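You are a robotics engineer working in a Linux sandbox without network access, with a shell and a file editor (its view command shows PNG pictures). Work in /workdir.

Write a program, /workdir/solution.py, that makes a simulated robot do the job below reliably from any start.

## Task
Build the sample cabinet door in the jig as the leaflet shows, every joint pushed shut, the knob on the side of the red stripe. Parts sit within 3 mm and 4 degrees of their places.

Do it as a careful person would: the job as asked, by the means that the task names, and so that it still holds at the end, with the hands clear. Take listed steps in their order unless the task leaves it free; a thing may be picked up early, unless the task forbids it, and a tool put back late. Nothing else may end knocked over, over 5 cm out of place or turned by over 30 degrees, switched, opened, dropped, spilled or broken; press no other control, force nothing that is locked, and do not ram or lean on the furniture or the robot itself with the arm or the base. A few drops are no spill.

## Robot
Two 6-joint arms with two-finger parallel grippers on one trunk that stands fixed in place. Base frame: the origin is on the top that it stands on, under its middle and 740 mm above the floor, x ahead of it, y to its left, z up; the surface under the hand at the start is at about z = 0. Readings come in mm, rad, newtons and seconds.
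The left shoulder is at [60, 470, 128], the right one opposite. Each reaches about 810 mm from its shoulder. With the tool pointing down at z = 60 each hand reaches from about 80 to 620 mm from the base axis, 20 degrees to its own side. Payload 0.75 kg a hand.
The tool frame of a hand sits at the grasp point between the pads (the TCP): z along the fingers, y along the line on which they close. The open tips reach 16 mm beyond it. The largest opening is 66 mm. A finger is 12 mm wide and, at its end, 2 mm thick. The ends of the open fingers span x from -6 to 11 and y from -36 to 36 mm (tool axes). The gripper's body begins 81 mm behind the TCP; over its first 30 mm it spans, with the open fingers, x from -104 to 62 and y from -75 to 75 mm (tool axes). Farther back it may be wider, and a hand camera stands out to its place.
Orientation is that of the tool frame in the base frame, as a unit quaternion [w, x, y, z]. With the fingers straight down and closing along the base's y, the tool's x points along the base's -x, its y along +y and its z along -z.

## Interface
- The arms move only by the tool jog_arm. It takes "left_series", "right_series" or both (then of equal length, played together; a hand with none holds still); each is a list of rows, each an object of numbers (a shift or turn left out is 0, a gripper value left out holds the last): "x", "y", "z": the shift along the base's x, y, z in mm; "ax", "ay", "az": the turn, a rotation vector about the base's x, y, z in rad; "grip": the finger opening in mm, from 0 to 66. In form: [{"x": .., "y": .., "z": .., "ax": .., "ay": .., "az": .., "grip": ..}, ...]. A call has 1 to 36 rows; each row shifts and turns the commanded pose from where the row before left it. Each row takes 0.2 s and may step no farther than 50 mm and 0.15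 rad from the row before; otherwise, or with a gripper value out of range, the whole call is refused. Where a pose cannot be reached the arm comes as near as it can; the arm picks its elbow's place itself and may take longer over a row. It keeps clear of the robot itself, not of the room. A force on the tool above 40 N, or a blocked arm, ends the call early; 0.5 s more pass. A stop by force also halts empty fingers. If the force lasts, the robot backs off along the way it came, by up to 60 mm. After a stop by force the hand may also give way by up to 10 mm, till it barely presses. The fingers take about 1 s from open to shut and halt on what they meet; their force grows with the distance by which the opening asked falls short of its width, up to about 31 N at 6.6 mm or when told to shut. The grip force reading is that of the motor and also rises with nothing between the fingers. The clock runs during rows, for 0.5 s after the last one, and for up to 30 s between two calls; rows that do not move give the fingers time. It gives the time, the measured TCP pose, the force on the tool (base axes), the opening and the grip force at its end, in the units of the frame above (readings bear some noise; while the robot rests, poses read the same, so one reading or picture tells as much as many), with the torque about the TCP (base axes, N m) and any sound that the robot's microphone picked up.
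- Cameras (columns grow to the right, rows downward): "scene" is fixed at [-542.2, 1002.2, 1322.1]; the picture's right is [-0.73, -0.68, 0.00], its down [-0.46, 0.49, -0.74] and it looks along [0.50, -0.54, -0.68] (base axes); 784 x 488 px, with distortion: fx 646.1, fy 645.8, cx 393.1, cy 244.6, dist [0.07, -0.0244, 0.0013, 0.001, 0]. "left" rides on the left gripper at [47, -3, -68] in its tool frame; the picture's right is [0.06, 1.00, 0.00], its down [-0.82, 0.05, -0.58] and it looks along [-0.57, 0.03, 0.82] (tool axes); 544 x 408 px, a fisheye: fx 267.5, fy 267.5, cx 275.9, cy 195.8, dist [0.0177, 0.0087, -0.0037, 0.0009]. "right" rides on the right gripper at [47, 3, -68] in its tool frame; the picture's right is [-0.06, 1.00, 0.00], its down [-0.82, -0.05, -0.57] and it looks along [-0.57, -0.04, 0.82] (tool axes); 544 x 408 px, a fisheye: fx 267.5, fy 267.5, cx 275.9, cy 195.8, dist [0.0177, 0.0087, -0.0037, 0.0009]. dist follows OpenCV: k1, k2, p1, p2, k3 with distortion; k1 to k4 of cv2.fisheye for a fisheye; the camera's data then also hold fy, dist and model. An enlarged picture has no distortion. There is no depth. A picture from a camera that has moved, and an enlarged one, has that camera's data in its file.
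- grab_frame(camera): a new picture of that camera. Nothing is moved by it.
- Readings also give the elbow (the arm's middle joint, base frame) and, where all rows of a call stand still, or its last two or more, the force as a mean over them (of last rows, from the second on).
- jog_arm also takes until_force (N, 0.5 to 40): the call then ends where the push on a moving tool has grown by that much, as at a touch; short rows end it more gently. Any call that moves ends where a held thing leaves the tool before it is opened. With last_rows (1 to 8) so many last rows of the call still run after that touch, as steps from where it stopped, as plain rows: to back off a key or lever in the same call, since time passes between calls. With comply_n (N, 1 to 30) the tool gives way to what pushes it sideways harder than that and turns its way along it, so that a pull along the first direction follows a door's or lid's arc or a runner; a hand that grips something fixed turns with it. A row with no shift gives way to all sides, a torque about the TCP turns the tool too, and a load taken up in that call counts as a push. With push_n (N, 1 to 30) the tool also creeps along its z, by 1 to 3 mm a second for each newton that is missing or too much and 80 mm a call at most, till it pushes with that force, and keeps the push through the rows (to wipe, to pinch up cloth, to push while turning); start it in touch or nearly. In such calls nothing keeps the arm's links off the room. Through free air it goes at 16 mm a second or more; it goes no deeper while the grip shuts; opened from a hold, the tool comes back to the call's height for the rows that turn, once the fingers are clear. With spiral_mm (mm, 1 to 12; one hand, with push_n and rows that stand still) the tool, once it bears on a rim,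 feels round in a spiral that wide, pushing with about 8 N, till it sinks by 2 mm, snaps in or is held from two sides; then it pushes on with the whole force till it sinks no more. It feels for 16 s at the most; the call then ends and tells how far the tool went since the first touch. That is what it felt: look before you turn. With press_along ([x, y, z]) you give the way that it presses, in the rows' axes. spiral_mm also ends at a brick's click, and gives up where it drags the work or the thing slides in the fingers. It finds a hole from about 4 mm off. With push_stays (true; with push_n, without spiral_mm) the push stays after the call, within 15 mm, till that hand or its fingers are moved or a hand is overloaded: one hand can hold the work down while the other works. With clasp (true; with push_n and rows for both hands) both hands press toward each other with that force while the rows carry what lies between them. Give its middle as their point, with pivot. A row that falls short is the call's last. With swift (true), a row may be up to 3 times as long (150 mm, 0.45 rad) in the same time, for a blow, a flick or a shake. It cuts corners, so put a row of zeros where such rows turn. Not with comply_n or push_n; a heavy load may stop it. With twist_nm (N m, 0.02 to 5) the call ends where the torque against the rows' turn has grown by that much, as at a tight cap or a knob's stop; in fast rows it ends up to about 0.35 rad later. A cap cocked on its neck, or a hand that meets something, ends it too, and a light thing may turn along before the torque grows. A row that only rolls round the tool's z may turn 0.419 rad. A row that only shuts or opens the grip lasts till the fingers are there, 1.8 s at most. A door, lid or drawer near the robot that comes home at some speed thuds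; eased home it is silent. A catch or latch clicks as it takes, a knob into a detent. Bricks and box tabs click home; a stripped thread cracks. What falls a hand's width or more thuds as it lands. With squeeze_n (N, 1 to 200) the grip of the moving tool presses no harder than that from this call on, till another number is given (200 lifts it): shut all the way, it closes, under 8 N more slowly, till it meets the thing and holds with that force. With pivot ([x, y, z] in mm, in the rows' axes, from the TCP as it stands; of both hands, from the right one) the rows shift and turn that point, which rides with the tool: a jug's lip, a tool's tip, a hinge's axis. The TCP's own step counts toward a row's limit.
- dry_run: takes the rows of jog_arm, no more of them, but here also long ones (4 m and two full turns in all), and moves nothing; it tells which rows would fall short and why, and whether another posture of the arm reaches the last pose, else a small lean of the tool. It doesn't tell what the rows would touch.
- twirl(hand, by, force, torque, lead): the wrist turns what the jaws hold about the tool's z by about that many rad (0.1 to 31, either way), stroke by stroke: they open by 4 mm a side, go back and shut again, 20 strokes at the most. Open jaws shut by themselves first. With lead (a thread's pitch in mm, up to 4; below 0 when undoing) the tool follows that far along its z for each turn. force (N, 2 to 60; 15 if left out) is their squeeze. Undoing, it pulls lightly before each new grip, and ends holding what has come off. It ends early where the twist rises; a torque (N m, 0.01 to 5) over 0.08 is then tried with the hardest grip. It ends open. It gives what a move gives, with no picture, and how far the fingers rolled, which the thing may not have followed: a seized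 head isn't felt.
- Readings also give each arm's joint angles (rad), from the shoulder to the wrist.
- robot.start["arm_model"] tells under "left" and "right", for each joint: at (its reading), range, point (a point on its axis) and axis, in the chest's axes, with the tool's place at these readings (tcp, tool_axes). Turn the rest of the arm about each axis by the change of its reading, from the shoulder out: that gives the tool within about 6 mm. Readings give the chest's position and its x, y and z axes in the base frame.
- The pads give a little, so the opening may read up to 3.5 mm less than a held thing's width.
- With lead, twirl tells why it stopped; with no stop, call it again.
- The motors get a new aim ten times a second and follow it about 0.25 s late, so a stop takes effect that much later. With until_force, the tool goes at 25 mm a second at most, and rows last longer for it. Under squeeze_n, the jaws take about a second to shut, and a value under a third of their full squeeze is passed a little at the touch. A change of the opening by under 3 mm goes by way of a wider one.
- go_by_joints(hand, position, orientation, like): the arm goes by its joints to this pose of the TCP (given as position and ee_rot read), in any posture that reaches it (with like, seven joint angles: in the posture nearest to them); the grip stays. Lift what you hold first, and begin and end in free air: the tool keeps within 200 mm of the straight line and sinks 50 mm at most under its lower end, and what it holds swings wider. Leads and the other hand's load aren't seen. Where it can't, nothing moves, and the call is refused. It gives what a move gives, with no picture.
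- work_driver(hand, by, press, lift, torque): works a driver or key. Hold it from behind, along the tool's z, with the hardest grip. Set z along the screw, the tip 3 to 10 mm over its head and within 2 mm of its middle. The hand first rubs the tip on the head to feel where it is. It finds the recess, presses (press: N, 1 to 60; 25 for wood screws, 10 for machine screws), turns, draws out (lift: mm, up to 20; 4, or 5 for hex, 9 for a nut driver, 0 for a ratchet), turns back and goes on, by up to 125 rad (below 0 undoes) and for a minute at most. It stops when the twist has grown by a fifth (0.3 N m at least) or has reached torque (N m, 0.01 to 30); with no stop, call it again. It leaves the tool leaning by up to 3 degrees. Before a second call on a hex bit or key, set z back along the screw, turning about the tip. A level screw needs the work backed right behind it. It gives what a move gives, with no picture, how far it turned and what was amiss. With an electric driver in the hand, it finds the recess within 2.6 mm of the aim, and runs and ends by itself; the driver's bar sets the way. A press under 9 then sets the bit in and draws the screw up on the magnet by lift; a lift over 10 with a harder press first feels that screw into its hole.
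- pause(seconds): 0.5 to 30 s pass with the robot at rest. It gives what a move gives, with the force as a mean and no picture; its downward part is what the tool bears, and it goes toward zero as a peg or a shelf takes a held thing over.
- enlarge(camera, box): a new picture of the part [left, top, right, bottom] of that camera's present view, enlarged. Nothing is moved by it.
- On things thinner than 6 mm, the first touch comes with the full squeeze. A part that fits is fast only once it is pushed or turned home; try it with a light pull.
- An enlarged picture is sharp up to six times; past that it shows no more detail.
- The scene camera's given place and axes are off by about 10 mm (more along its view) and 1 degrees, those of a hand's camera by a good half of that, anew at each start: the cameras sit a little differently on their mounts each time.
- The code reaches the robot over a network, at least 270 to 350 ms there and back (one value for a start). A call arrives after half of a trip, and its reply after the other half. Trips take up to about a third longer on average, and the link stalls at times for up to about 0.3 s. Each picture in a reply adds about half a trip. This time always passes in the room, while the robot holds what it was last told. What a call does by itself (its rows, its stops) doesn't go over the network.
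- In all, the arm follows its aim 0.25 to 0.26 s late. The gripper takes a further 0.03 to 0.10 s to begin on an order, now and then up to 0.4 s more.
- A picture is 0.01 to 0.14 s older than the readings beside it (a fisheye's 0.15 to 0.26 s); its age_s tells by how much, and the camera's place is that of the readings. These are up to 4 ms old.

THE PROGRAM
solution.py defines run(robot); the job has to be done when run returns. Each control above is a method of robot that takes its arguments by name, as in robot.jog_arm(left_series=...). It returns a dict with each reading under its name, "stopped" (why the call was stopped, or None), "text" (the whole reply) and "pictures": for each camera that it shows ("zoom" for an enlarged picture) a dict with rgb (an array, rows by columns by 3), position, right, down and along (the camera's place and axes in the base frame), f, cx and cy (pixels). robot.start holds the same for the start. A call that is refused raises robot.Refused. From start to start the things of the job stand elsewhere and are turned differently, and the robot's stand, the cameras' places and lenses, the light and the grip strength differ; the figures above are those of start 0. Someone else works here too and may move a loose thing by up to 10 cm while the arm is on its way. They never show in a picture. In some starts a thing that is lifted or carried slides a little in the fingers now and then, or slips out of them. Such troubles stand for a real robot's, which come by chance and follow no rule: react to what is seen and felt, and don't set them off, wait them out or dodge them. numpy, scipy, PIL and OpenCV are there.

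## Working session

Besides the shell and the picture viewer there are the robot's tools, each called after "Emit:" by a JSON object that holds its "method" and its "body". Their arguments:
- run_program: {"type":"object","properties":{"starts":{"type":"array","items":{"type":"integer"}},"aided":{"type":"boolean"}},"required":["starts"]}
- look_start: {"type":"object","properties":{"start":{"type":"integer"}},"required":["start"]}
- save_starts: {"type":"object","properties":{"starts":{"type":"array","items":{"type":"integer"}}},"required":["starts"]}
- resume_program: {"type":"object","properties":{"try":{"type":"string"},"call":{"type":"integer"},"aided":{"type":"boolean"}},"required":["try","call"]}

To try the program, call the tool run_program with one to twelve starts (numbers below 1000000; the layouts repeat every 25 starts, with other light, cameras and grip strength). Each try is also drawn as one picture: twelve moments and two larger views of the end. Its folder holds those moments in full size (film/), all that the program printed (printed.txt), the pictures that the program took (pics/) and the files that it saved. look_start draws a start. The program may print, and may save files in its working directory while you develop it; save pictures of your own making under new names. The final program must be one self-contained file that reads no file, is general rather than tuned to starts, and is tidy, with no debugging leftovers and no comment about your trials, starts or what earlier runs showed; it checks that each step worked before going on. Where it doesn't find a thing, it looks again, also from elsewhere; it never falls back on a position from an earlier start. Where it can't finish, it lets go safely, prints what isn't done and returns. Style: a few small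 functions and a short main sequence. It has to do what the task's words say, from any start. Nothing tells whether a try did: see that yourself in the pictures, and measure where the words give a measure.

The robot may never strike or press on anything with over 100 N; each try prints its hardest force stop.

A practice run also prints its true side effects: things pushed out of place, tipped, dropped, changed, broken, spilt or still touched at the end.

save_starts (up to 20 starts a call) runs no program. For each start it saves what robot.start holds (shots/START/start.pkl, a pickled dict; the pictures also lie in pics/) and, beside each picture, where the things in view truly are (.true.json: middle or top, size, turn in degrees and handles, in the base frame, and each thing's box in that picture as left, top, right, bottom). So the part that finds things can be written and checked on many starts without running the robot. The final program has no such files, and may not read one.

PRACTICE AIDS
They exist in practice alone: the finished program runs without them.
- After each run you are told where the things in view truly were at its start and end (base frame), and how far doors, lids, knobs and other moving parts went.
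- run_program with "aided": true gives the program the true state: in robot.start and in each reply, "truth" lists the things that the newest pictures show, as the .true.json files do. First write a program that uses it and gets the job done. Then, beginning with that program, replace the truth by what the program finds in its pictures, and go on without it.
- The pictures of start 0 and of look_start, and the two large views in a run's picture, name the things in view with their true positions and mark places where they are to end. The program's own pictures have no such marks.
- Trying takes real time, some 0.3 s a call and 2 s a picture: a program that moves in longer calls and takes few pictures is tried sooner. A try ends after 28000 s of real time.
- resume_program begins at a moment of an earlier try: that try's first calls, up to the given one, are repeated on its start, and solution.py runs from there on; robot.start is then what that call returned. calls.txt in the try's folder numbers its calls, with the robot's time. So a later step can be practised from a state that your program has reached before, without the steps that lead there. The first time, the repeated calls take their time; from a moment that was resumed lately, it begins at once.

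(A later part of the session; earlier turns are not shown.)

View /workdir/tmp/sc6.png

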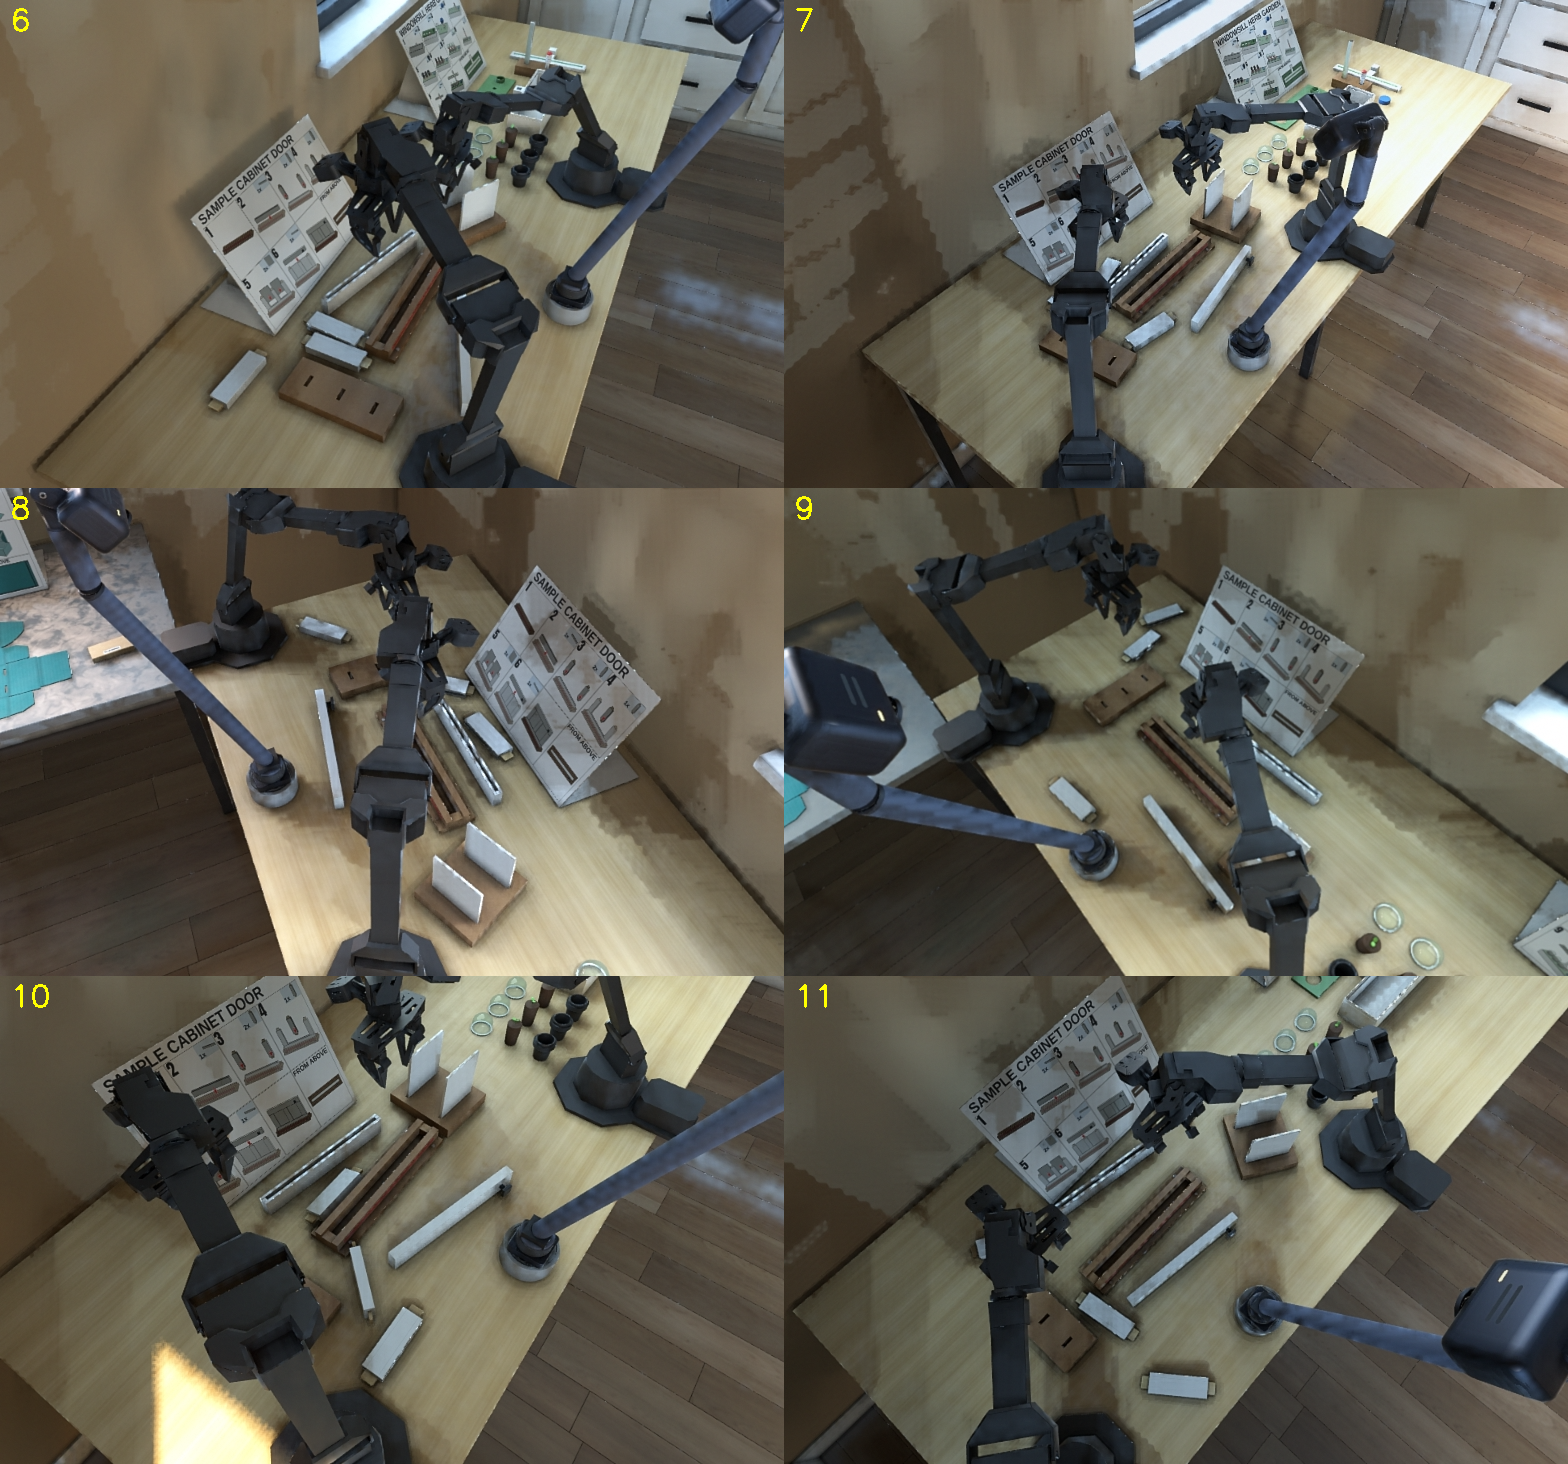

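```bash
cd /workdir && cat > solution.py <<'EOF'
import numpy as np, cv2, pickle
def save(r, name):
    for c,p in r['pictures'].items():
        cv2.imwrite(f'{name}_{c}.png', p['rgb'][:,:,::-1])
def run(robot):
    print([m for m in dir(robot) if not m.startswith('_')])
    print(robot.start.get('truth'))
    r = robot.jog_arm(left_series=[{'y':40,'z':10}]*5, right_series=[{'y':-40,'z':10}]*5)
    print(r['text']); print(r.keys(), r['pictures'].keys())
    r = robot.grab_frame(camera='scene'); print(r['text']); save(r,'a')
    r = robot.enlarge(camera='scene', box=[80,0,380,240]); print(r['text']); save(r,'b')
    print({k:v for k,v in r['pictures']['zoom'].items() if k!='rgb'}, r['pictures']['zoom']['rgb'].shape)
    r = robot.enlarge(camera='scene', box=[90,60,230,180]); save(r,'c')
    r = robot.enlarge(camera='scene', box=[210,0,350,120]); save(r,'d')
    r = robot.enlarge(camera='scene', box=[130,130,270,250]); save(r,'e')
    r = robot.enlarge(camera='scene', box=[240,70,380,190]); save(r,'f')
    r = robot.enlarge(camera='scene', box=[240,130,520,400]); save(r,'g')
    r = robot.enlarge(camera='left', box=[140,50,400,250]); print(r['text']); save(r,'h')
    print({k:v for k,v in r['pictures']['zoom'].items() if k!='rgb'}, r['pictures']['zoom']['rgb'].shape)
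    r = robot.dry_run(left_series=[{'y':-600}]); print(r)
EOF
```

```text
(no output)
```

Emit:
{"method": "run_program", "body": {"starts": [10], "aided": true}}

```text
start 10: the program ran to its end; ended at 7 s after 10 calls; force stops 0; side effects: none; picture: runs/003_start10/film.png
truly, at the start (base frame, mm): plain stile middle [428.0, 59.0, 20.0], turned 80.0 degrees; knob stile middle [143.0, 17.0, 20.0], turned -105.0 degrees; end rail middle [209.0, 223.0, 20.0], turned -41.0 degrees; end rail middle [366.0, 105.0, 16.0], turned -1.0 degrees; middle rail middle [103.0, 279.0, 10.0], turned 1.0 degrees; door panel middle [296.0, -224.0, 72.0], turned -95.0 degrees; door panel middle [386.0, -232.0, 72.0], turned -95.0 degrees; rail holder middle [325.0, 320.0, 12.0], turned -90.0 degrees; panel holder middle [343.0, -228.0, 13.0], turned -95.0 degrees; door leaflet middle [600.0, 78.0, 133.0], turned -95.0 degrees
truly, at the end (base frame, mm): plain stile middle [428.0, 59.0, 20.0], turned 80.0 degrees; knob stile middle [143.0, 17.0, 20.0], turned -105.0 degrees; end rail middle [209.0, 223.0, 20.0], turned -41.0 degrees; end rail middle [366.0, 105.0, 16.0], turned -1.0 degrees; middle rail middle [103.0, 279.0, 10.0], turned 1.0 degrees; door panel middle [296.0, -224.0, 72.0], turned -95.0 degrees; door panel middle [386.0, -232.0, 72.0], turned -95.0 degrees; panel holder middle [343.0, -228.0, 13.0], turned -95.0 degrees; rail holder middle [325.0, 320.0, 12.0], turned -90.0 degrees; seedling plug middle [305.0, -489.0, 33.0], turned 10.0 degrees; dome middle [385.0, -489.0, 18.0], turned 180.0 degrees; plant basket middle [225.0, -489.0, 25.0], turned -90.0 degrees; seedling plug middle [305.0, -572.0, 33.0], turned -40.0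 degrees; dome middle [385.0, -572.0, 18.0], turned 180.0 degrees; plant basket middle [225.0, -572.0, 25.0], turned -90.0 degrees
286.4, 'cy': 373.6, 'age_s': 0.222} (544, 544, 3)
{'stopped': None, 'text': 'left hand would fall short: row 1 (row 1: joint 5 at its end (1 is at the shoulder); short by 229.0 mm and 0.0 rad; no clear posture reaches the last pose from here)', 'left hand would fall short': 'row 1 (row 1: joint 5 at its end (1 is at the shoulder); short by 229.0 mm and 0.0 rad; no clear posture reaches the last pose from here)', 'truth': [{'name': 'plain stile', 'centre': [428.0, 59.0, 20.0], 'size': [300.0, 19.0, 40.0], 'yaw': 80.0, 'tilt': 0, 'foot_top_z': [0.0, 40.0]}, {'name': 'knob stile', 'centre': [143.0, 17.0, 20.0], 'size': [300.0, 38.0, 40.0], 'yaw': -105.0, 'tilt': 0, 'foot_top_z': [0.0, 40.0]}, {'name': 'end rail', 'centre': [209.0, 223.0, 20.0], 'size': [40.0, 19.0, 152.0], 'yaw': -41.0, 'tilt': 90, 'foot_top_z': [0.0, 40.0]}, {'name': 'end rail', 'centre': [366.0, 105.0, 16.0], 'size': [40.0, 19.0, 152.0], 'yaw': -1.0, 'tilt': 90, 'foot_top_z': [0.0, 33.0]}, {'name': 'middle rail', 'centre': [103.0, 279.0, 10.0], 'size': [40.0, 19.0, 152.0], 'yaw': 1.0, 'tilt': 90, 'foot_top_z': [0.0, 19.0]}, {'name': 'door panel', 'centre': [296.0, -224.0, 72.0], 'size': [104.0, 6.0, 133.0], 'yaw': -95.0, 'tilt': 2, 'foot_top_z': [5.0, 138.0]}, {'name': 'door panel', 'centre': [386.0, -232.0, 72.0], 'size': [104.0, 6.0, 133.0], 'yaw': -95.0, 'tilt': 2, 'foot_top_z': [5.0, 138.0]}, {'name': 'panel holder', 'centre': [343.0, -228.0, 13.0], 'size': [136.0, 160.0, 25.0], 'yaw': -95.0, 'tilt': 0, 'foot_top_z': [0.0, 25.0]}, {'name': 'rail holder', 'centre': [325.0, 320.0, 12.0], 'size': [90.0, 220.0, 23.0], 'yaw': -90.0, 'tilt': 0, 'foot_top_z': [0.0, 23.0]}, {'name':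 'seedling plug', 'centre': [305.0, -489.0, 33.0], 'size': [34.0, 34.0, 66.0], 'yaw': 10.0, 'tilt': 0, 'foot_top_z': [0.0, 66.0]}, {'name': 'dome', 'centre': [385.0, -489.0, 18.0], 'size': [51.0, 48.0, 36.0], 'yaw': 180.0, 'tilt': 0, 'foot_top_z': [0.0, 37.0]}, {'name': 'plant basket', 'centre': [225.0, -489.0, 25.0], 'size': [52.0, 49.0, 49.0], 'yaw': -90.0, 'tilt': 0, 'foot_top_z': [0.0, 49.0]}, {'name': 'seedling plug', 'centre': [305.0, -572.0, 33.0], 'size': [34.0, 34.0, 66.0], 'yaw': -40.0, 'tilt': 0, 'foot_top_z': [0.0, 66.0]}, {'name': 'dome', 'centre': [385.0, -572.0, 18.0], 'size': [51.0, 48.0, 36.0], 'yaw': 180.0, 'tilt': 0, 'foot_top_z': [0.0, 37.0]}, {'name': 'plant basket', 'centre': [225.0, -572.0, 25.0], 'size': [52.0, 49.0, 49.0], 'yaw': -90.0, 'tilt': 0, 'foot_top_z': [0.0, 49.0]}], 'pictures': {}}
```

```bash
cd /workdir && ls runs/003_start10 runs/003_start10/* | head -80; cut -c1-600 runs/003_start10/printed.txt; cat runs/003_start10/calls.txt
```

```text
runs/003_start10/a_scene.png
runs/003_start10/b_zoom.png
runs/003_start10/c_zoom.png
runs/003_start10/calls.txt
runs/003_start10/d_zoom.png
runs/003_start10/e_zoom.png
runs/003_start10/f_zoom.png
runs/003_start10/film.png
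runs/003_start10/g_zoom.png
runs/003_start10/h_zoom.png
runs/003_start10/printed.txt
runs/003_start10/solution.py

runs/003_start10:
a_scene.png
b_zoom.png
c_zoom.png
calls.txt
d_zoom.png
e_zoom.png
f_zoom.png
film
film.png
g_zoom.png
h_zoom.png
pics
printed.txt
solution.py

runs/003_start10/film:
00_0s.png
01_0s.png
02_0s.png
03_2s.png
04_2s.png
05_2s.png
06_2s.png
07_2s.png
08_2s.png
09_7s.png
10_7s.png
11_7s.png

runs/003_start10/pics:
000_left.json
000_left.png
000_right.json
000_right.png
000_scene.json
000_scene.png
002_scene.json
002_scene.png
003_zoom.json
003_zoom.png
004_zoom.json
004_zoom.png
005_zoom.json
005_zoom.png
006_zoom.json
006_zoom.png
007_zoom.json
007_zoom.png
008_zoom.json
008_zoom.png
009_zoom.json
009_zoom.png
['Refused', 'start']
[{'name': 'plain stile', 'centre': [428.0, 59.0, 20.0], 'size': [300.0, 19.0, 40.0], 'yaw': 80.0, 'tilt': 0, 'foot_top_z': [0.0, 40.0]}, {'name': 'knob stile', 'centre': [143.0, 17.0, 20.0], 'size': [300.0, 38.0, 40.0], 'yaw': -105.0, 'tilt': 0, 'foot_top_z': [0.0, 40.0]}, {'name': 'end rail', 'centre': [209.0, 223.0, 20.0], 'size': [40.0, 19.0, 152.0], 'yaw': -41.0, 'tilt': 90, 'foot_top_z': [0.0, 40.0]}, {'name': 'end rail', 'centre': [366.0, 105.0, 16.0], 'size': [40.0, 19.0, 152.0], 'yaw': -1.0, 'tilt': 90, 'foot_top_z': [0.0, 33.0]}, {'name': 'middle rail', 'centre': [103.0, 279.0, 10.0],
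time_s: 1.7
left_position: [427.3, 503.9, 266.2]
left_ee_rot: [-0.014, 0.001, 1.0, -0.003]
left_force: [-6.1, -0.9, -9.2]
left_moment: [0.07, -0.24, 0.04]
left_opening: 66.1
left_finger_force: 0.0
left_joint angles: [-0.094, 0.061, 0.0, 1.368, 0.003, 1.742, -0.094]
left_elbow: [137.6, 480.3, 424.3]
right_position: [353.4, -254.6, 268.7]
right_ee_rot: [-0.006, 0.0, 1.0, -0.004]
right_force: [10.9, 8.7, 6.6]
right_moment: [0.16, -0.27, -0.04]
right_opening: 66.4
right_finger_force: 0.2
right_joint angles: [0.634, 0.035, 0.0, 1.393, 0.0, 1.73, 0.632]
right_elbow: [115.5, -430.4, 426.0]
left joints allow a turn about the tool's z of: [2.967, -3.142]
right joints allow a turn about the tool's z of: [2.443, -3.665]
chest position: [0.0, -0.0, 127.9]
chest axes: [[1.0, 0.0, 0.0], [0.0, 1.0, 0.0], [0.0, 0.0, 1.0]]
dict_keys(['stopped', 'text', 'time_s', 'left_position', 'left_ee_rot', 'left_force', 'left_moment', 'left_opening', 'left_finger_force', 'left_joint angles', 'left_elbow', 'right_position', 'right_ee_rot', 'right_force', 'right_moment', 'right_opening', 'right_finger_force', 'right_joint angles', 'right_elbow', "left joints allow a turn about the tool's z of", "right joints allow a turn about the tool's z of", 'chest position', 'chest axes', 'truth', 'pictures']) dict_keys([])
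taken
2.06 times; it has an f, cx and cy of its own
{'position': array([-47.7, 498.9, 867.7]), 'right': array([-0.8221, -0.5694,  0.    ]), 'down': array([-0.4895,  0.7068, -0.5107]), 'along': array([ 0.2908, -0.4198, -0.8598]), 'f': 1076.4, 'cx': 721.6, 'cy': 497.8, 'age_s': 0.111} (488, 784, 3)
1.73 times; it has an f, cx and cy of its own
{'position': array([380.7, 504.4, 337.9]), 'right': array([-0.0602,  0.9982, -0.0032]), 'down': array([0.83  , 0.0518, 0.5553]), 'along': array([ 0.5546,  0.0308, -0.8316]), 'f': 463.7, 'cx': 286.4, 'cy': 373.6, 'age_s': 0.222} (544, 544, 3)
{'stopped': None, 'text': 'left hand would fall short: row 1 (row 1: joint 5 at its end (1 is at the shoulder); short by 229.0 mm and 0.0 rad; no clear posture reaches the last pose from here)', 'left hand would fall short': 'row 1 (row 1: joint 5 at its end (1 is at the shoulder); short by 229.0 mm and 0.0 rad; no clear posture reaches the last pose from here)', 'truth': [{'name': 'plain stile', 'centre': [428.0, 59.0, 20.0], 'size': [300.0, 19.0, 40.0], 'yaw': 80.0, 'tilt': 0, 'foot_top_z': [0.0, 40.0]}, {'name': 'knob stile', 'centre': [143.0, 17.0, 20.0], 'size': [300.0, 38.0, 40.0], 'yaw'
1 1.7 s jog_arm
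2 2.1 s grab_frame
3 2.7 s enlarge
4 3.2 s enlarge
5 3.7 s enlarge
6 4.2 s enlarge
7 4.8 s enlarge
8 5.3 s enlarge
9 5.9 s enlarge
10 6.4 s dry_run
```

View /workdir/runs/003_start10/b_zoom.png

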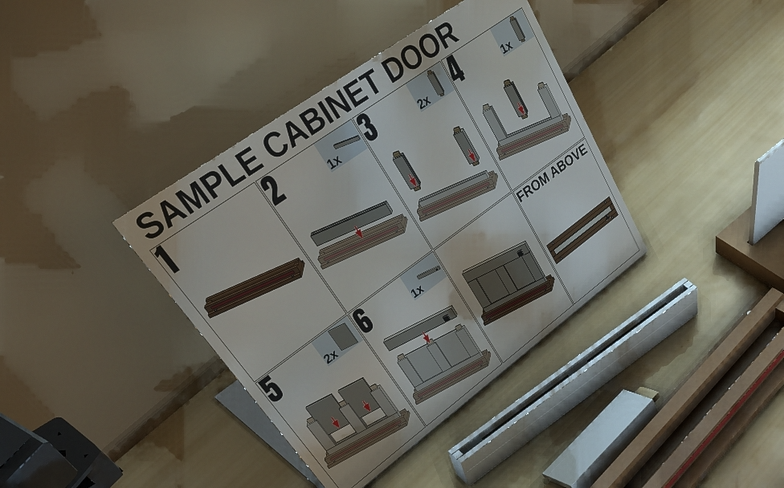

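```bash
cd /workdir/runs/003_start10 && python3 -c "
import cv2,numpy as np
a=[cv2.imread(n+'_zoom.png') for n in 'cdef']
cv2.imwrite('/workdir/tmp/v.png',np.vstack([np.hstack(a[:2]),np.hstack(a[2:])]))"
```

```text
(no output)
```

View /workdir/tmp/v.png

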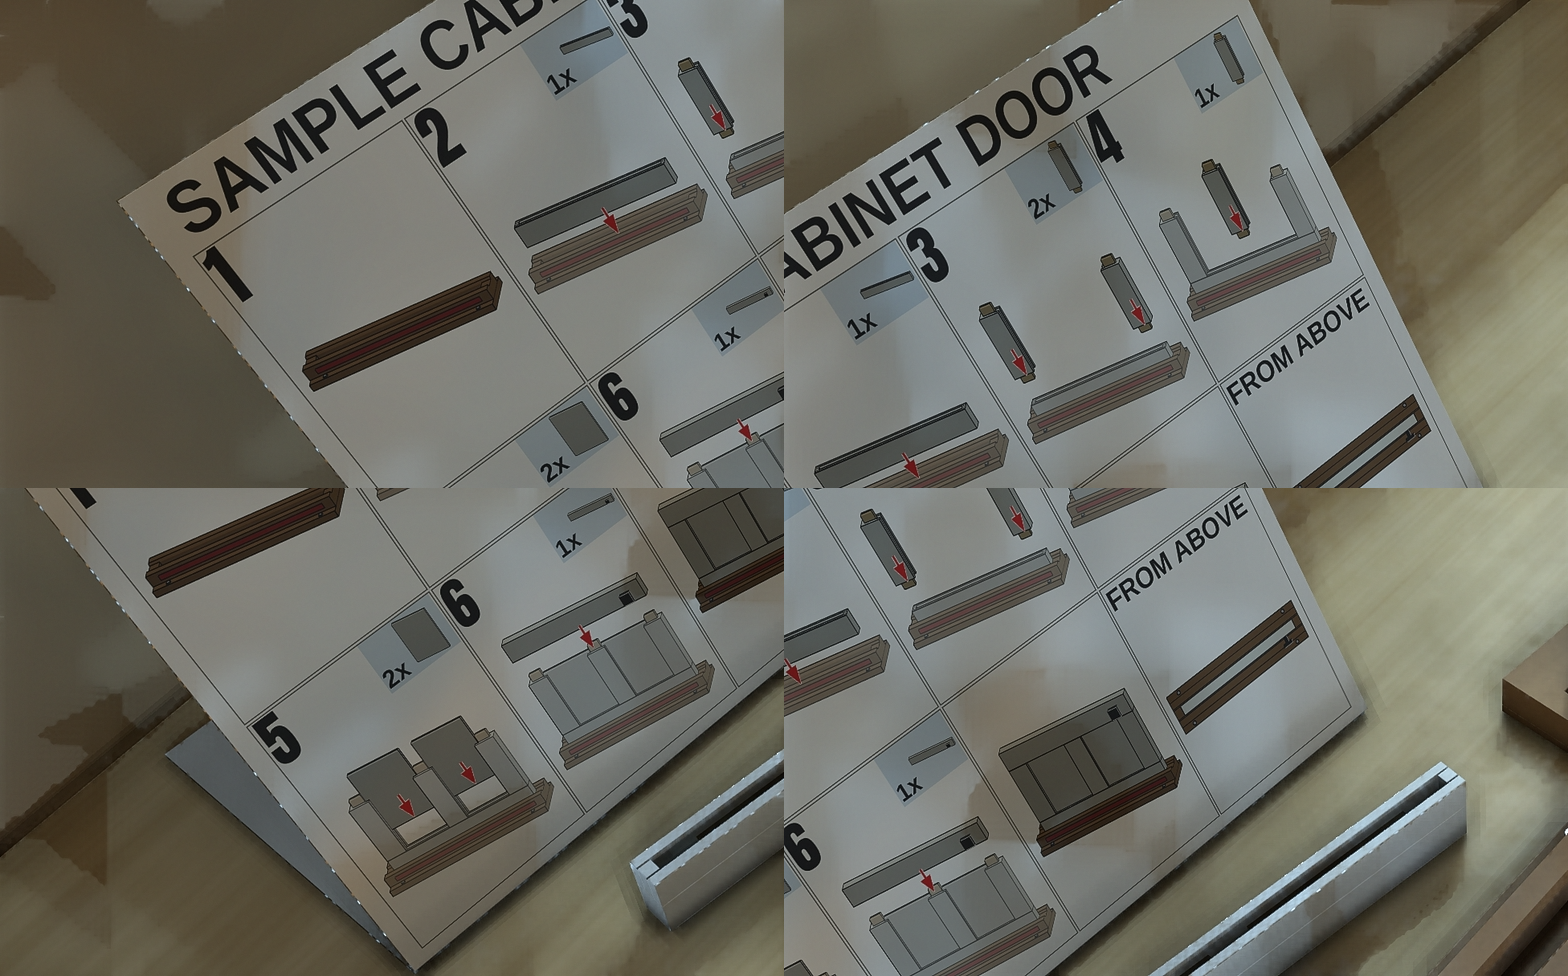

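```bash
cd /workdir && cat > solution.py <<'EOF'
import numpy as np, cv2, pickle
def proj(p, X):
    d=np.array(X,float)-p['position']; v=np.array([d@p['right'],d@p['down'],d@p['along']])
    return np.array([p['cx']+p['f']*v[0]/v[2], p['cy']+p['f']*v[1]/v[2]])
def run(robot):
    r = robot.jog_arm(left_series=[{'y':40,'z':10}]*10, right_series=[{'y':-40,'z':10}]*10)
    r = robot.grab_frame(camera='scene'); p=r['pictures']['scene']
    T=r['truth']
    for i,t in enumerate(T):
        if t['name'] in ('dome','seedling plug','plant basket','door leaflet'): continue
        c=np.array(t['centre']); pts=[c]
        if 'stile' in t['name']:
            a=np.radians(t['yaw']); u=np.array([np.cos(a),np.sin(a),0]); pts=[c+100*u,c-100*u]
        for k,X in enumerate(pts):
            u,v=proj(p,X)
            try:
                r=robot.enlarge(camera='scene',box=[int(u-65),int(v-40),int(u+65),int(v+40)])
            except robot.Refused as e:
                print(e); continue
            cv2.imwrite(f"z{i}_{k}_{t['name'].replace(' ','_')}.png", r['pictures']['zoom']['rgb'][:,:,::-1])
    for k,X in enumerate([[320,120,20],[320,-60,20],[320,-160,20]]):
        u,v=proj(p,X)
        r=robot.enlarge(camera='scene',box=[int(u-65),int(v-40),int(u+65),int(v+40)])
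        cv2.imwrite(f"zz{k}.png", r['pictures']['zoom']['rgb'][:,:,::-1])
EOF
```

```text
(no output)
```

Emit:
{"method": "run_program", "body": {"starts": [2], "aided": true}}

```text
start 2: the program ran to its end; ended at 11 s after 14 calls; force stops 0; side effects: none; picture: runs/004_start2/film.png
truly, at the start (base frame, mm): plain stile middle [393.0, -56.0, 20.0], turned -84.0 degrees; knob stile middle [113.0, -8.0, 20.0], turned 101.0 degrees; end rail middle [144.0, 330.0, 10.0], turned 132.0 degrees; end rail middle [411.0, 166.0, 10.0], turned -116.0 degrees; middle rail middle [456.0, -64.0, 10.0], turned 177.0 degrees; door panel middle [145.0, -302.0, 72.0], turned -90.0 degrees; door panel middle [235.0, -303.0, 72.0], turned -90.0 degrees; rail holder middle [325.0, 270.0, 12.0], turned -90.0 degrees; panel holder middle [192.0, -303.0, 13.0], turned -90.0 degrees; door leaflet middle [614.0, -20.0, 133.0], turned -90.0 degrees
truly, at the end (base frame, mm): plain stile middle [393.0, -56.0, 20.0], turned -84.0 degrees; knob stile middle [113.0, -8.0, 20.0], turned 101.0 degrees; end rail middle [144.0, 330.0, 10.0], turned 132.0 degrees; end rail middle [411.0, 166.0, 10.0], turned -116.0 degrees; middle rail middle [456.0, -64.0, 10.0], turned 177.0 degrees; door panel middle [145.0, -302.0, 72.0], turned -90.0 degrees; door panel middle [235.0, -303.0, 72.0], turned -90.0 degrees; seedling plug middle [305.0, -539.0, 33.0], turned 10.0 degrees; seedling plug middle [305.0, -622.0, 33.0], turned -40.0 degrees; dome middle [385.0, -539.0, 18.0], turned 180.0 degrees; plant basket middle [225.0, -539.0, 25.0], turned -90.0 degrees; dome middle [385.0, -622.0, 18.0], turned 180.0 degrees; plant basket middle [225.0, -622.0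, 25.0], turned -90.0 degrees; seedling plug middle [305.0, -705.0, 33.0], turned -90.0 degrees; dome middle [385.0, -705.0, 18.0], turned 180.0 degrees; plant basket middle [225.0, -705.0, 25.0], turned -90.0 degrees
```

```bash
cd /workdir && cat > mont.py <<'EOF'
import sys,cv2,numpy as np,os
def mont(ims, cols=2, w=None, out='/workdir/tmp/v.png', labels=None):
    ims=[cv2.imread(i) if isinstance(i,str) else i for i in ims]
    if w: ims=[cv2.resize(i,(w,int(i.shape[0]*w/i.shape[1])),interpolation=cv2.INTER_AREA if w<i.shape[1] else cv2.INTER_CUBIC) for i in ims]
    H=max(i.shape[0] for i in ims); W=max(i.shape[1] for i in ims)
    rows=(len(ims)+cols-1)//cols
    o=np.zeros((rows*H,cols*W,3),np.uint8)
    for k,i in enumerate(ims):
        y,x=(k//cols)*H,(k%cols)*W
        o[y:y+i.shape[0],x:x+i.shape[1]]=i if i.ndim==3 else i[...,None]
        if labels: cv2.putText(o,str(labels[k]),(x+4,y+14),0,0.5,(0,255,255),1)
    cv2.imwrite(out,o)
if __name__=='__main__':
    cols=int(sys.argv[1]); w=int(sys.argv[2]) or None
    mont(sys.argv[3:],cols,w,labels=[os.path.basename(f) for f in sys.argv[3:]])
EOF
ls runs/004_start2; python3 mont.py 2 0 runs/004_start2/z[0-4]*.png runs/004_start2/zz0.png
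```

```text
calls.txt
film
film.png
pics
printed.txt
solution.py
z0_0_plain_stile.png
z0_1_plain_stile.png
z1_0_knob_stile.png
z1_1_knob_stile.png
z2_0_end_rail.png
z3_0_end_rail.png
z4_0_middle_rail.png
z5_0_door_panel.png
z6_0_door_panel.png
zz0.png
zz1.png
zz2.png
```

View /workdir/tmp/v.png

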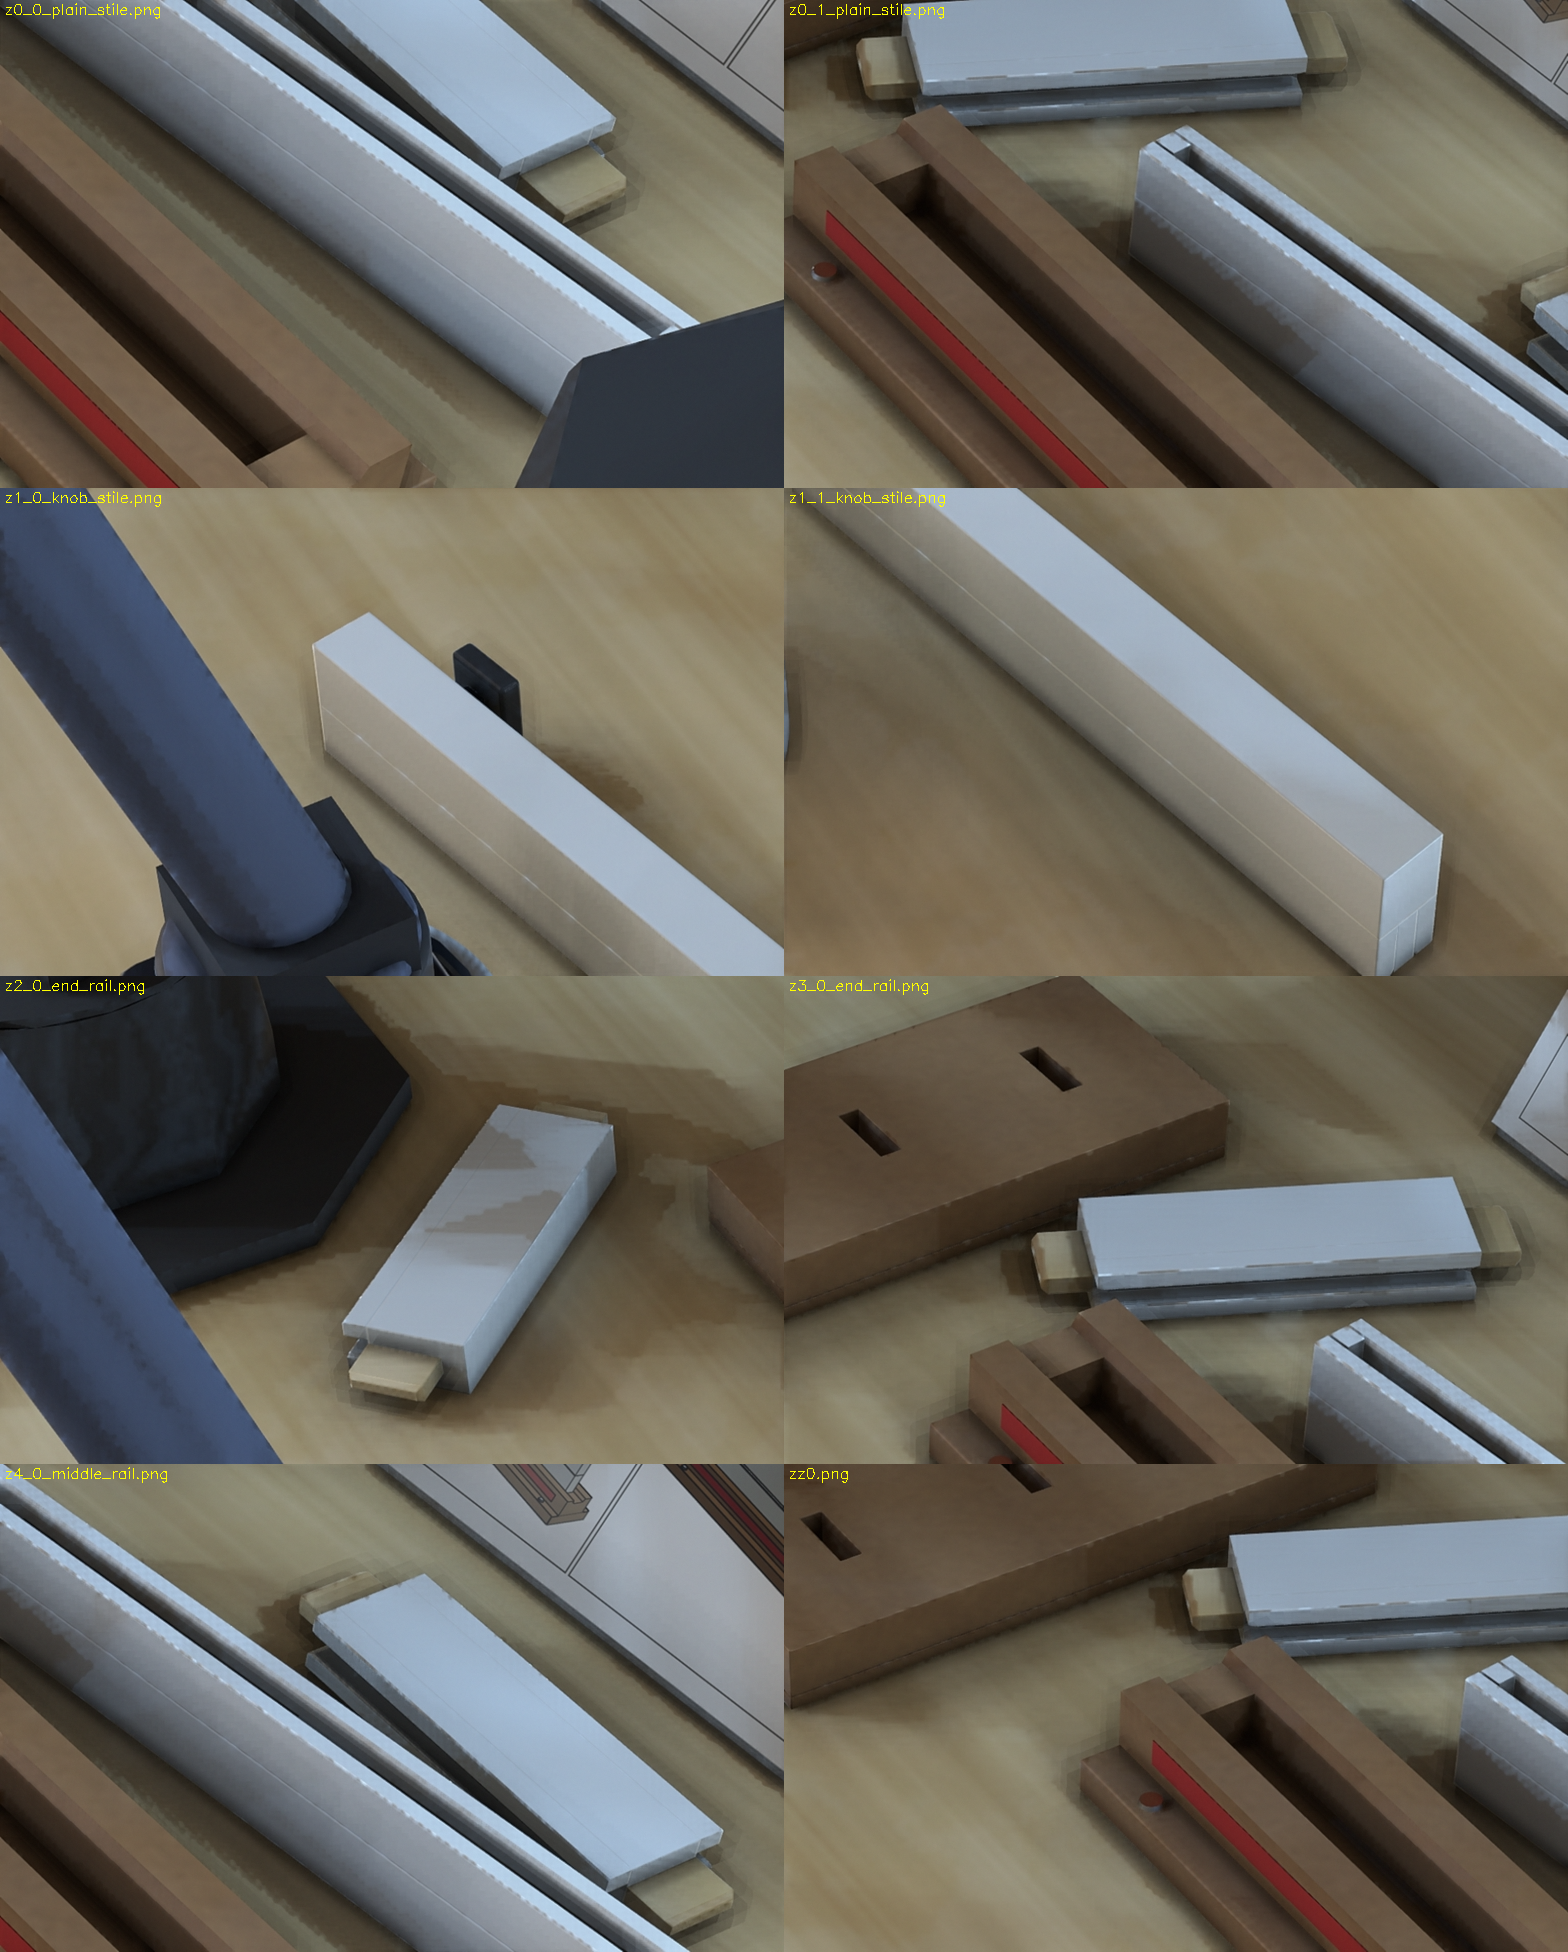

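```bash
cd /workdir && mkdir -p dev
cat > dev/kin.py <<'EOF'
import numpy as np
from scipy.spatial.transform import Rotation as Rot
SH={'left':np.array([60.,470,128]),'right':np.array([60.,-470,128])}
SG={'left':np.array([-1,1,1,-1,1,-1.]),'right':np.ones(6)}
LO=np.array([-3.054,-1.815,0.035,-3.054,-1.832,-3.054]); HI=np.array([3.054,1.221,3.106,3.054,2.199,3.054])
def rx(a): c,s=np.cos(a),np.sin(a); return np.array([[1,0,0],[0,c,-s],[0,s,c]])
def ry(a): c,s=np.cos(a),np.sin(a); return np.array([[c,0,s],[0,1,0],[-s,0,c]])
def rz(a): c,s=np.cos(a),np.sin(a); return np.array([[c,-s,0],[s,c,0],[0,0,1]])
def pose(R=np.eye(3),p=(0,0,0)):
    T=np.eye(4); T[:3,:3]=R; T[:3,3]=p; return T
def inv(T): return pose(T[:3,:3].T,-T[:3,:3].T@T[:3,3])
def rv(R): return Rot.from_matrix(R[:3,:3]).as_rotvec()
def ex(v): return Rot.from_rotvec(v).as_matrix()
def fk(h,q,L=199.7,full=False):
    R1=rz(q[0]); R2=R1@ry(q[1]); e=SH[h]+R2@[59.55,0,300]; R3=R2@ry(q[2]); w=e+300*R3[:,2]
    R4=R3@rz(q[3]); R5=R4@ry(q[4]); R=R5@rz(q[5]); T=pose(R,w+L*R[:,2])
    if full: return T,[SH[h],SH[h],e,w,w,w],[R1[:,2],R2[:,1],R3[:,1],R3[:,2],R5[:,1],R5[:,2]]
    return T
def ik(h,T,L=199.7,flip=False):
    w=T[:3,3]-L*T[:3,2]-SH[h]; q1=np.arctan2(w[1],w[0]); r=np.hypot(w[0],w[1]); d=np.linalg.norm(w)
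    a=np.hypot(59.55,300); off=np.arctan2(59.55,300); c=(d*d-a*a-300**2)/(2*a*300)
    if abs(c)>1: return None
    b=np.arccos(c); q2=np.arctan2(r,w[2])-np.arctan2(300*np.sin(b),a+300*np.cos(b))-off; q3=b+off
    M=(rz(q1)@ry(q2+q3)).T@T[:3,:3]; s=-1 if flip else 1
    return np.array([q1,q2,q3,np.arctan2(s*M[1,2],s*M[0,2]),s*np.arccos(np.clip(M[2,2],-1,1)),np.arctan2(s*M[2,1],-s*M[2,0])])
def jq(r,h): return np.delete(np.array(r[h+'_joint angles']),2)*SG[h]
def rp(r,h):
    w,x,y,z=r[h+'_ee_rot']; return pose(Rot.from_quat([x,y,z,w]).as_matrix(),r[h+'_position'])
EOF
python3 -c "
import sys; sys.path.insert(0,'dev')
from kin import *
import pickle
np.set_printoptions(precision=3,suppress=True)
for i in range(0,25,3):
    s=pickle.load(open(f'shots/{i}/start.pkl','rb'))
    for h in SH:
        q=np.delete(np.array(s['arm_model'][h]['at']),2)*SG[h]
        T=fk(h,q); p=s['pictures'][h]; M=rp(s,h)
        C=pose(np.array([p['right'],p['down'],p['along']]).T,p['position'])
        X=inv(T)@C
        print(i,h,T[:3,3]-np.array(s['arm_model'][h]['tcp'])-[0,0,128],T[:3,3]-M[:3,3],rv(T[:3,:3].T@M[:3,:3]),np.abs(ik(h,T)-q).max().round(5),X[:3,3],rv(X),p['f'],p['cx'],p['cy'],p['dist'])
"
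```

```text
0 left [-0.089 -0.043  0.049] [-0.089  0.057  0.049] [-0.001 -0.001  0.   ] 0.0 [ 48.036  -3.789 -68.872] [-0.491 -0.463  1.459] 267.5 275.9 195.8 [ 0.018  0.009 -0.004  0.001]
0 right [-0.015 -0.067 -0.05 ] [-0.015  0.233 -0.05 ] [-0.001 -0.002  0.001] 0.0 [ 47.045   3.001 -68.104] [-0.47  -0.5    1.575] 267.5 275.9 195.8 [ 0.018  0.009 -0.004  0.001]
3 left [-0.065 -0.016 -0.044] [-0.065  0.184 -0.044] [ 0.001 -0.001 -0.   ] 0.0 [ 45.834  -1.651 -69.068] [-0.49  -0.461  1.461] 267.5 275.9 195.8 [ 0.018  0.009 -0.004  0.001]
3 right [-0.039  0.077  0.049] [ 0.061 -0.023  0.049] [-0.001 -0.002  0.001] 0.0 [ 47.328   2.581 -67.607] [-0.468 -0.498  1.577] 267.5 275.9 195.8 [ 0.018  0.009 -0.004  0.001]
6 left [-0.101 -0.022  0.046] [-0.101 -0.022  0.046] [-0.001 -0.002 -0.001] 0.0 [ 45.335  -3.039 -69.02 ] [-0.489 -0.463  1.459] 267.5 275.9 195.8 [ 0.018  0.009 -0.004  0.001]
6 right [-0.049  0.041 -0.052] [-0.049  0.041 -0.152] [-0.    -0.003  0.   ] 0.0 [ 47.108   2.913 -67.973] [-0.468 -0.5    1.575] 267.5 275.9 195.8 [ 0.018  0.009 -0.004  0.001]
9 left [-0.062 -0.029 -0.004] [-0.262  0.271 -0.004] [-0.001 -0.003 -0.   ] 0.0 [ 41.367  -0.802 -62.261] [-0.492 -0.461  1.461] 267.5 275.9 195.8 [ 0.018  0.009 -0.004  0.001]
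9 right [-0.087  0.016  0.007] [-0.087  0.216  0.007] [ 0.    -0.001  0.001] 0.0 [ 47.149   2.629 -67.82 ] [-0.471 -0.498  1.578] 267.5 275.9 195.8 [ 0.018  0.009 -0.004  0.001]
12 left [-0.111  0.027  0.015] [-0.111 -0.073 -0.085] [-0.    -0.001 -0.   ] 0.0 [ 45.723  -3.293 -68.905] [-0.491 -0.462  1.459] 267.5 275.9 195.8 [ 0.018  0.009 -0.004  0.001]
12 right [-0.064 -0.024  0.027] [-0.164 -0.024 -0.373] [-0.    -0.001  0.001] 0.0 [ 46.974   3.125 -68.061] [-0.47  -0.499  1.575] 267.5 275.9 195.8 [ 0.018  0.009 -0.004  0.001]
15 left [-0.018 -0.005 -0.02 ] [-0.018 -0.105  0.18 ] [ 0. -0. -0.] 0.0 [ 45.542  -3.896 -69.19 ] [-0.49  -0.462  1.461] 267.5 275.9 195.8 [ 0.018  0.009 -0.004  0.001]
15 right [-0.109 -0.038  0.078] [-0.109 -0.238  0.178] [-0.    -0.     0.001] 0.0 [ 46.86    3.063 -67.871] [-0.468 -0.498  1.577] 267.5 275.9 195.8 [ 0.018  0.009 -0.004  0.001]
18 left [-0.065 -0.009  0.008] [0.035 0.091 0.008] [ 0.    -0.002 -0.001] 0.0 [ 45.159  -3.834 -68.978] [-0.49  -0.463  1.46 ] 267.5 275.9 195.8 [ 0.018  0.009 -0.004  0.001]
18 right [-0.094 -0.008 -0.022] [-0.094  0.092 -0.022] [ 0.001 -0.002  0.001] 0.0 [ 47.129   2.898 -67.479] [-0.469 -0.5    1.576] 267.5 275.9 195.8 [ 0.018  0.009 -0.004  0.001]
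21 left [-0.073  0.016 -0.006] [ 0.027  0.116 -0.106] [-0.     0.    -0.001] 0.0 [ 46.032  -2.088 -68.841] [-0.491 -0.46   1.46 ] 267.5 275.9 195.8 [ 0.018  0.009 -0.004  0.001]
21 right [-0.097 -0.083  0.051] [-0.097 -0.183  0.251] [-0.001 -0.002  0.   ] 0.0 [ 47.086   2.678 -67.881] [-0.47  -0.497  1.576] 267.5 275.9 195.8 [ 0.018  0.009 -0.004  0.001]
24 left [-0.099  0.032 -0.032] [-0.199  0.032 -0.132] [ 0.001  0.    -0.001] 0.0 [ 48.248  -2.856 -68.883] [-0.491 -0.463  1.456] 267.5 275.9 195.8 [ 0.018  0.009 -0.004  0.001]
24 right [-0.094  0.03   0.01 ] [ 0.106  0.03  -0.09 ] [ 0.001 -0.002  0.   ] 0.0 [ 46.957   2.755 -67.949] [-0.47  -0.5    1.573] 267.5 275.9 195.8 [ 0.018  0.009 -0.004  0.001]
```

```bash
cd /workdir && cat > dev/harn.py <<'EOF'
import pickle, cv2, time
LOG=[]
class Rec:
    def __init__(s,robot): s.r=robot; s.start=robot.start; s.Refused=robot.Refused; LOG.append(('start',{},robot.start))
    def __getattr__(s,n):
        def f(**k):
            out=getattr(s.r,n)(**k); LOG.append((n,k,out)); return out
        return f
def dump(): pickle.dump(LOG,open('log.pkl','wb'))
EOF
cat > dev/mv0.py <<'EOF'
def rows_between(poses):
    out=[]
    for A,B in zip(poses[:-1],poses[1:]):
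        d=B[:3,3]-A[:3,3]; a=rv(B[:3,:3]@A[:3,:3].T)
        out.append(dict(zip(['x','y','z','ax','ay','az'],map(float,np.r_[d,a]))))
    return out
class Bot:
    def __init__(s,robot):
        s.r=robot; s.last=robot.start; s.cmd={h:rp(s.last,h) for h in SH}
    def jog(s,h,rows,**k):
        for i in range(0,len(rows),36):
            s.last=s.r.jog_arm(**{h+'_series':rows[i:i+36]},**k)
            if s.last['stopped']: print('STOP',s.last['stopped'],s.last['text']); break
        return s.last
    def goj(s,h,T,step=35,astep=0.12):
        q0=ik(h,s.cmd[h]); q1=ik(h,T); n=1
        while True:
            P=[fk(h,q0+(q1-q0)*t) for t in np.linspace(0,1,n+1)]; rows=rows_between(P)
            if all(np.hypot(np.hypot(r['x'],r['y']),r['z'])<step and np.hypot(np.hypot(r['ax'],r['ay']),r['az'])<astep for r in rows): break
            n+=1
        s.cmd[h]=T; return s.jog(h,rows+[{}])
    def gol(s,h,T,step=20,astep=0.1,**k):
        A=s.cmd[h]; d=T[:3,3]-A[:3,3]; a=rv(T[:3,:3]@A[:3,:3].T)
        n=int(max(np.linalg.norm(d)/step,np.linalg.norm(a)/astep))+1
        row=dict(zip(['x','y','z','ax','ay','az'],map(float,np.r_[d,a]/n)))
        s.cmd[h]=T; return s.jog(h,[row]*n+[{}],**k)
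    def grip(s,h,g,**k): return s.jog(h,[{'grip':g}],**k)
def tool(p,head,tilt=0,roll=0):
    return pose(rz(head)@ry(np.pi-tilt)@rz(roll),p)
def heading(h,p): return np.arctan2(p[1]-SH[h][1],p[0]-SH[h][0])
EOF
cat > mk.sh <<'EOF'
#!/bin/bash
cd /workdir; cat "$@" > solution.py
EOF
chmod +x mk.sh
cat > dev/p1.py <<'EOF'
def run(robot):
    robot=Rec(robot); b=Bot(robot)
    try:
        b.goj('right',tool([330,-480,300],0))
        h='left'
        for p,hd,t,ro in [([300,100,200],0,0,0),([310,150,100],-1.5,0,0),([385,110,90],-1.5,0,0),([390,160,70],-0.5,0.0,0),([310,120,100],0,0,0)]:
            T=tool(p,hd,t,ro); print(ik(h,T))
            r=b.goj(h,T); print(r[h+'_position'],r[h+'_force'],ik(h,T)-jq(r,h))
            robot.grab_frame(camera=h)
            for box in ([0,0,544,408],[170,0,380,210],[230,60,320,150]):
                r=robot.enlarge(camera=h,box=box); z=r['pictures']['zoom']; print(box,r['text'],z['f'],z['cx'],z['cy'],z['rgb'].shape)
    finally: dump()
EOF
./mk.sh dev/kin.py dev/harn.py dev/mv0.py dev/p1.py
```

```text
(no output)
```

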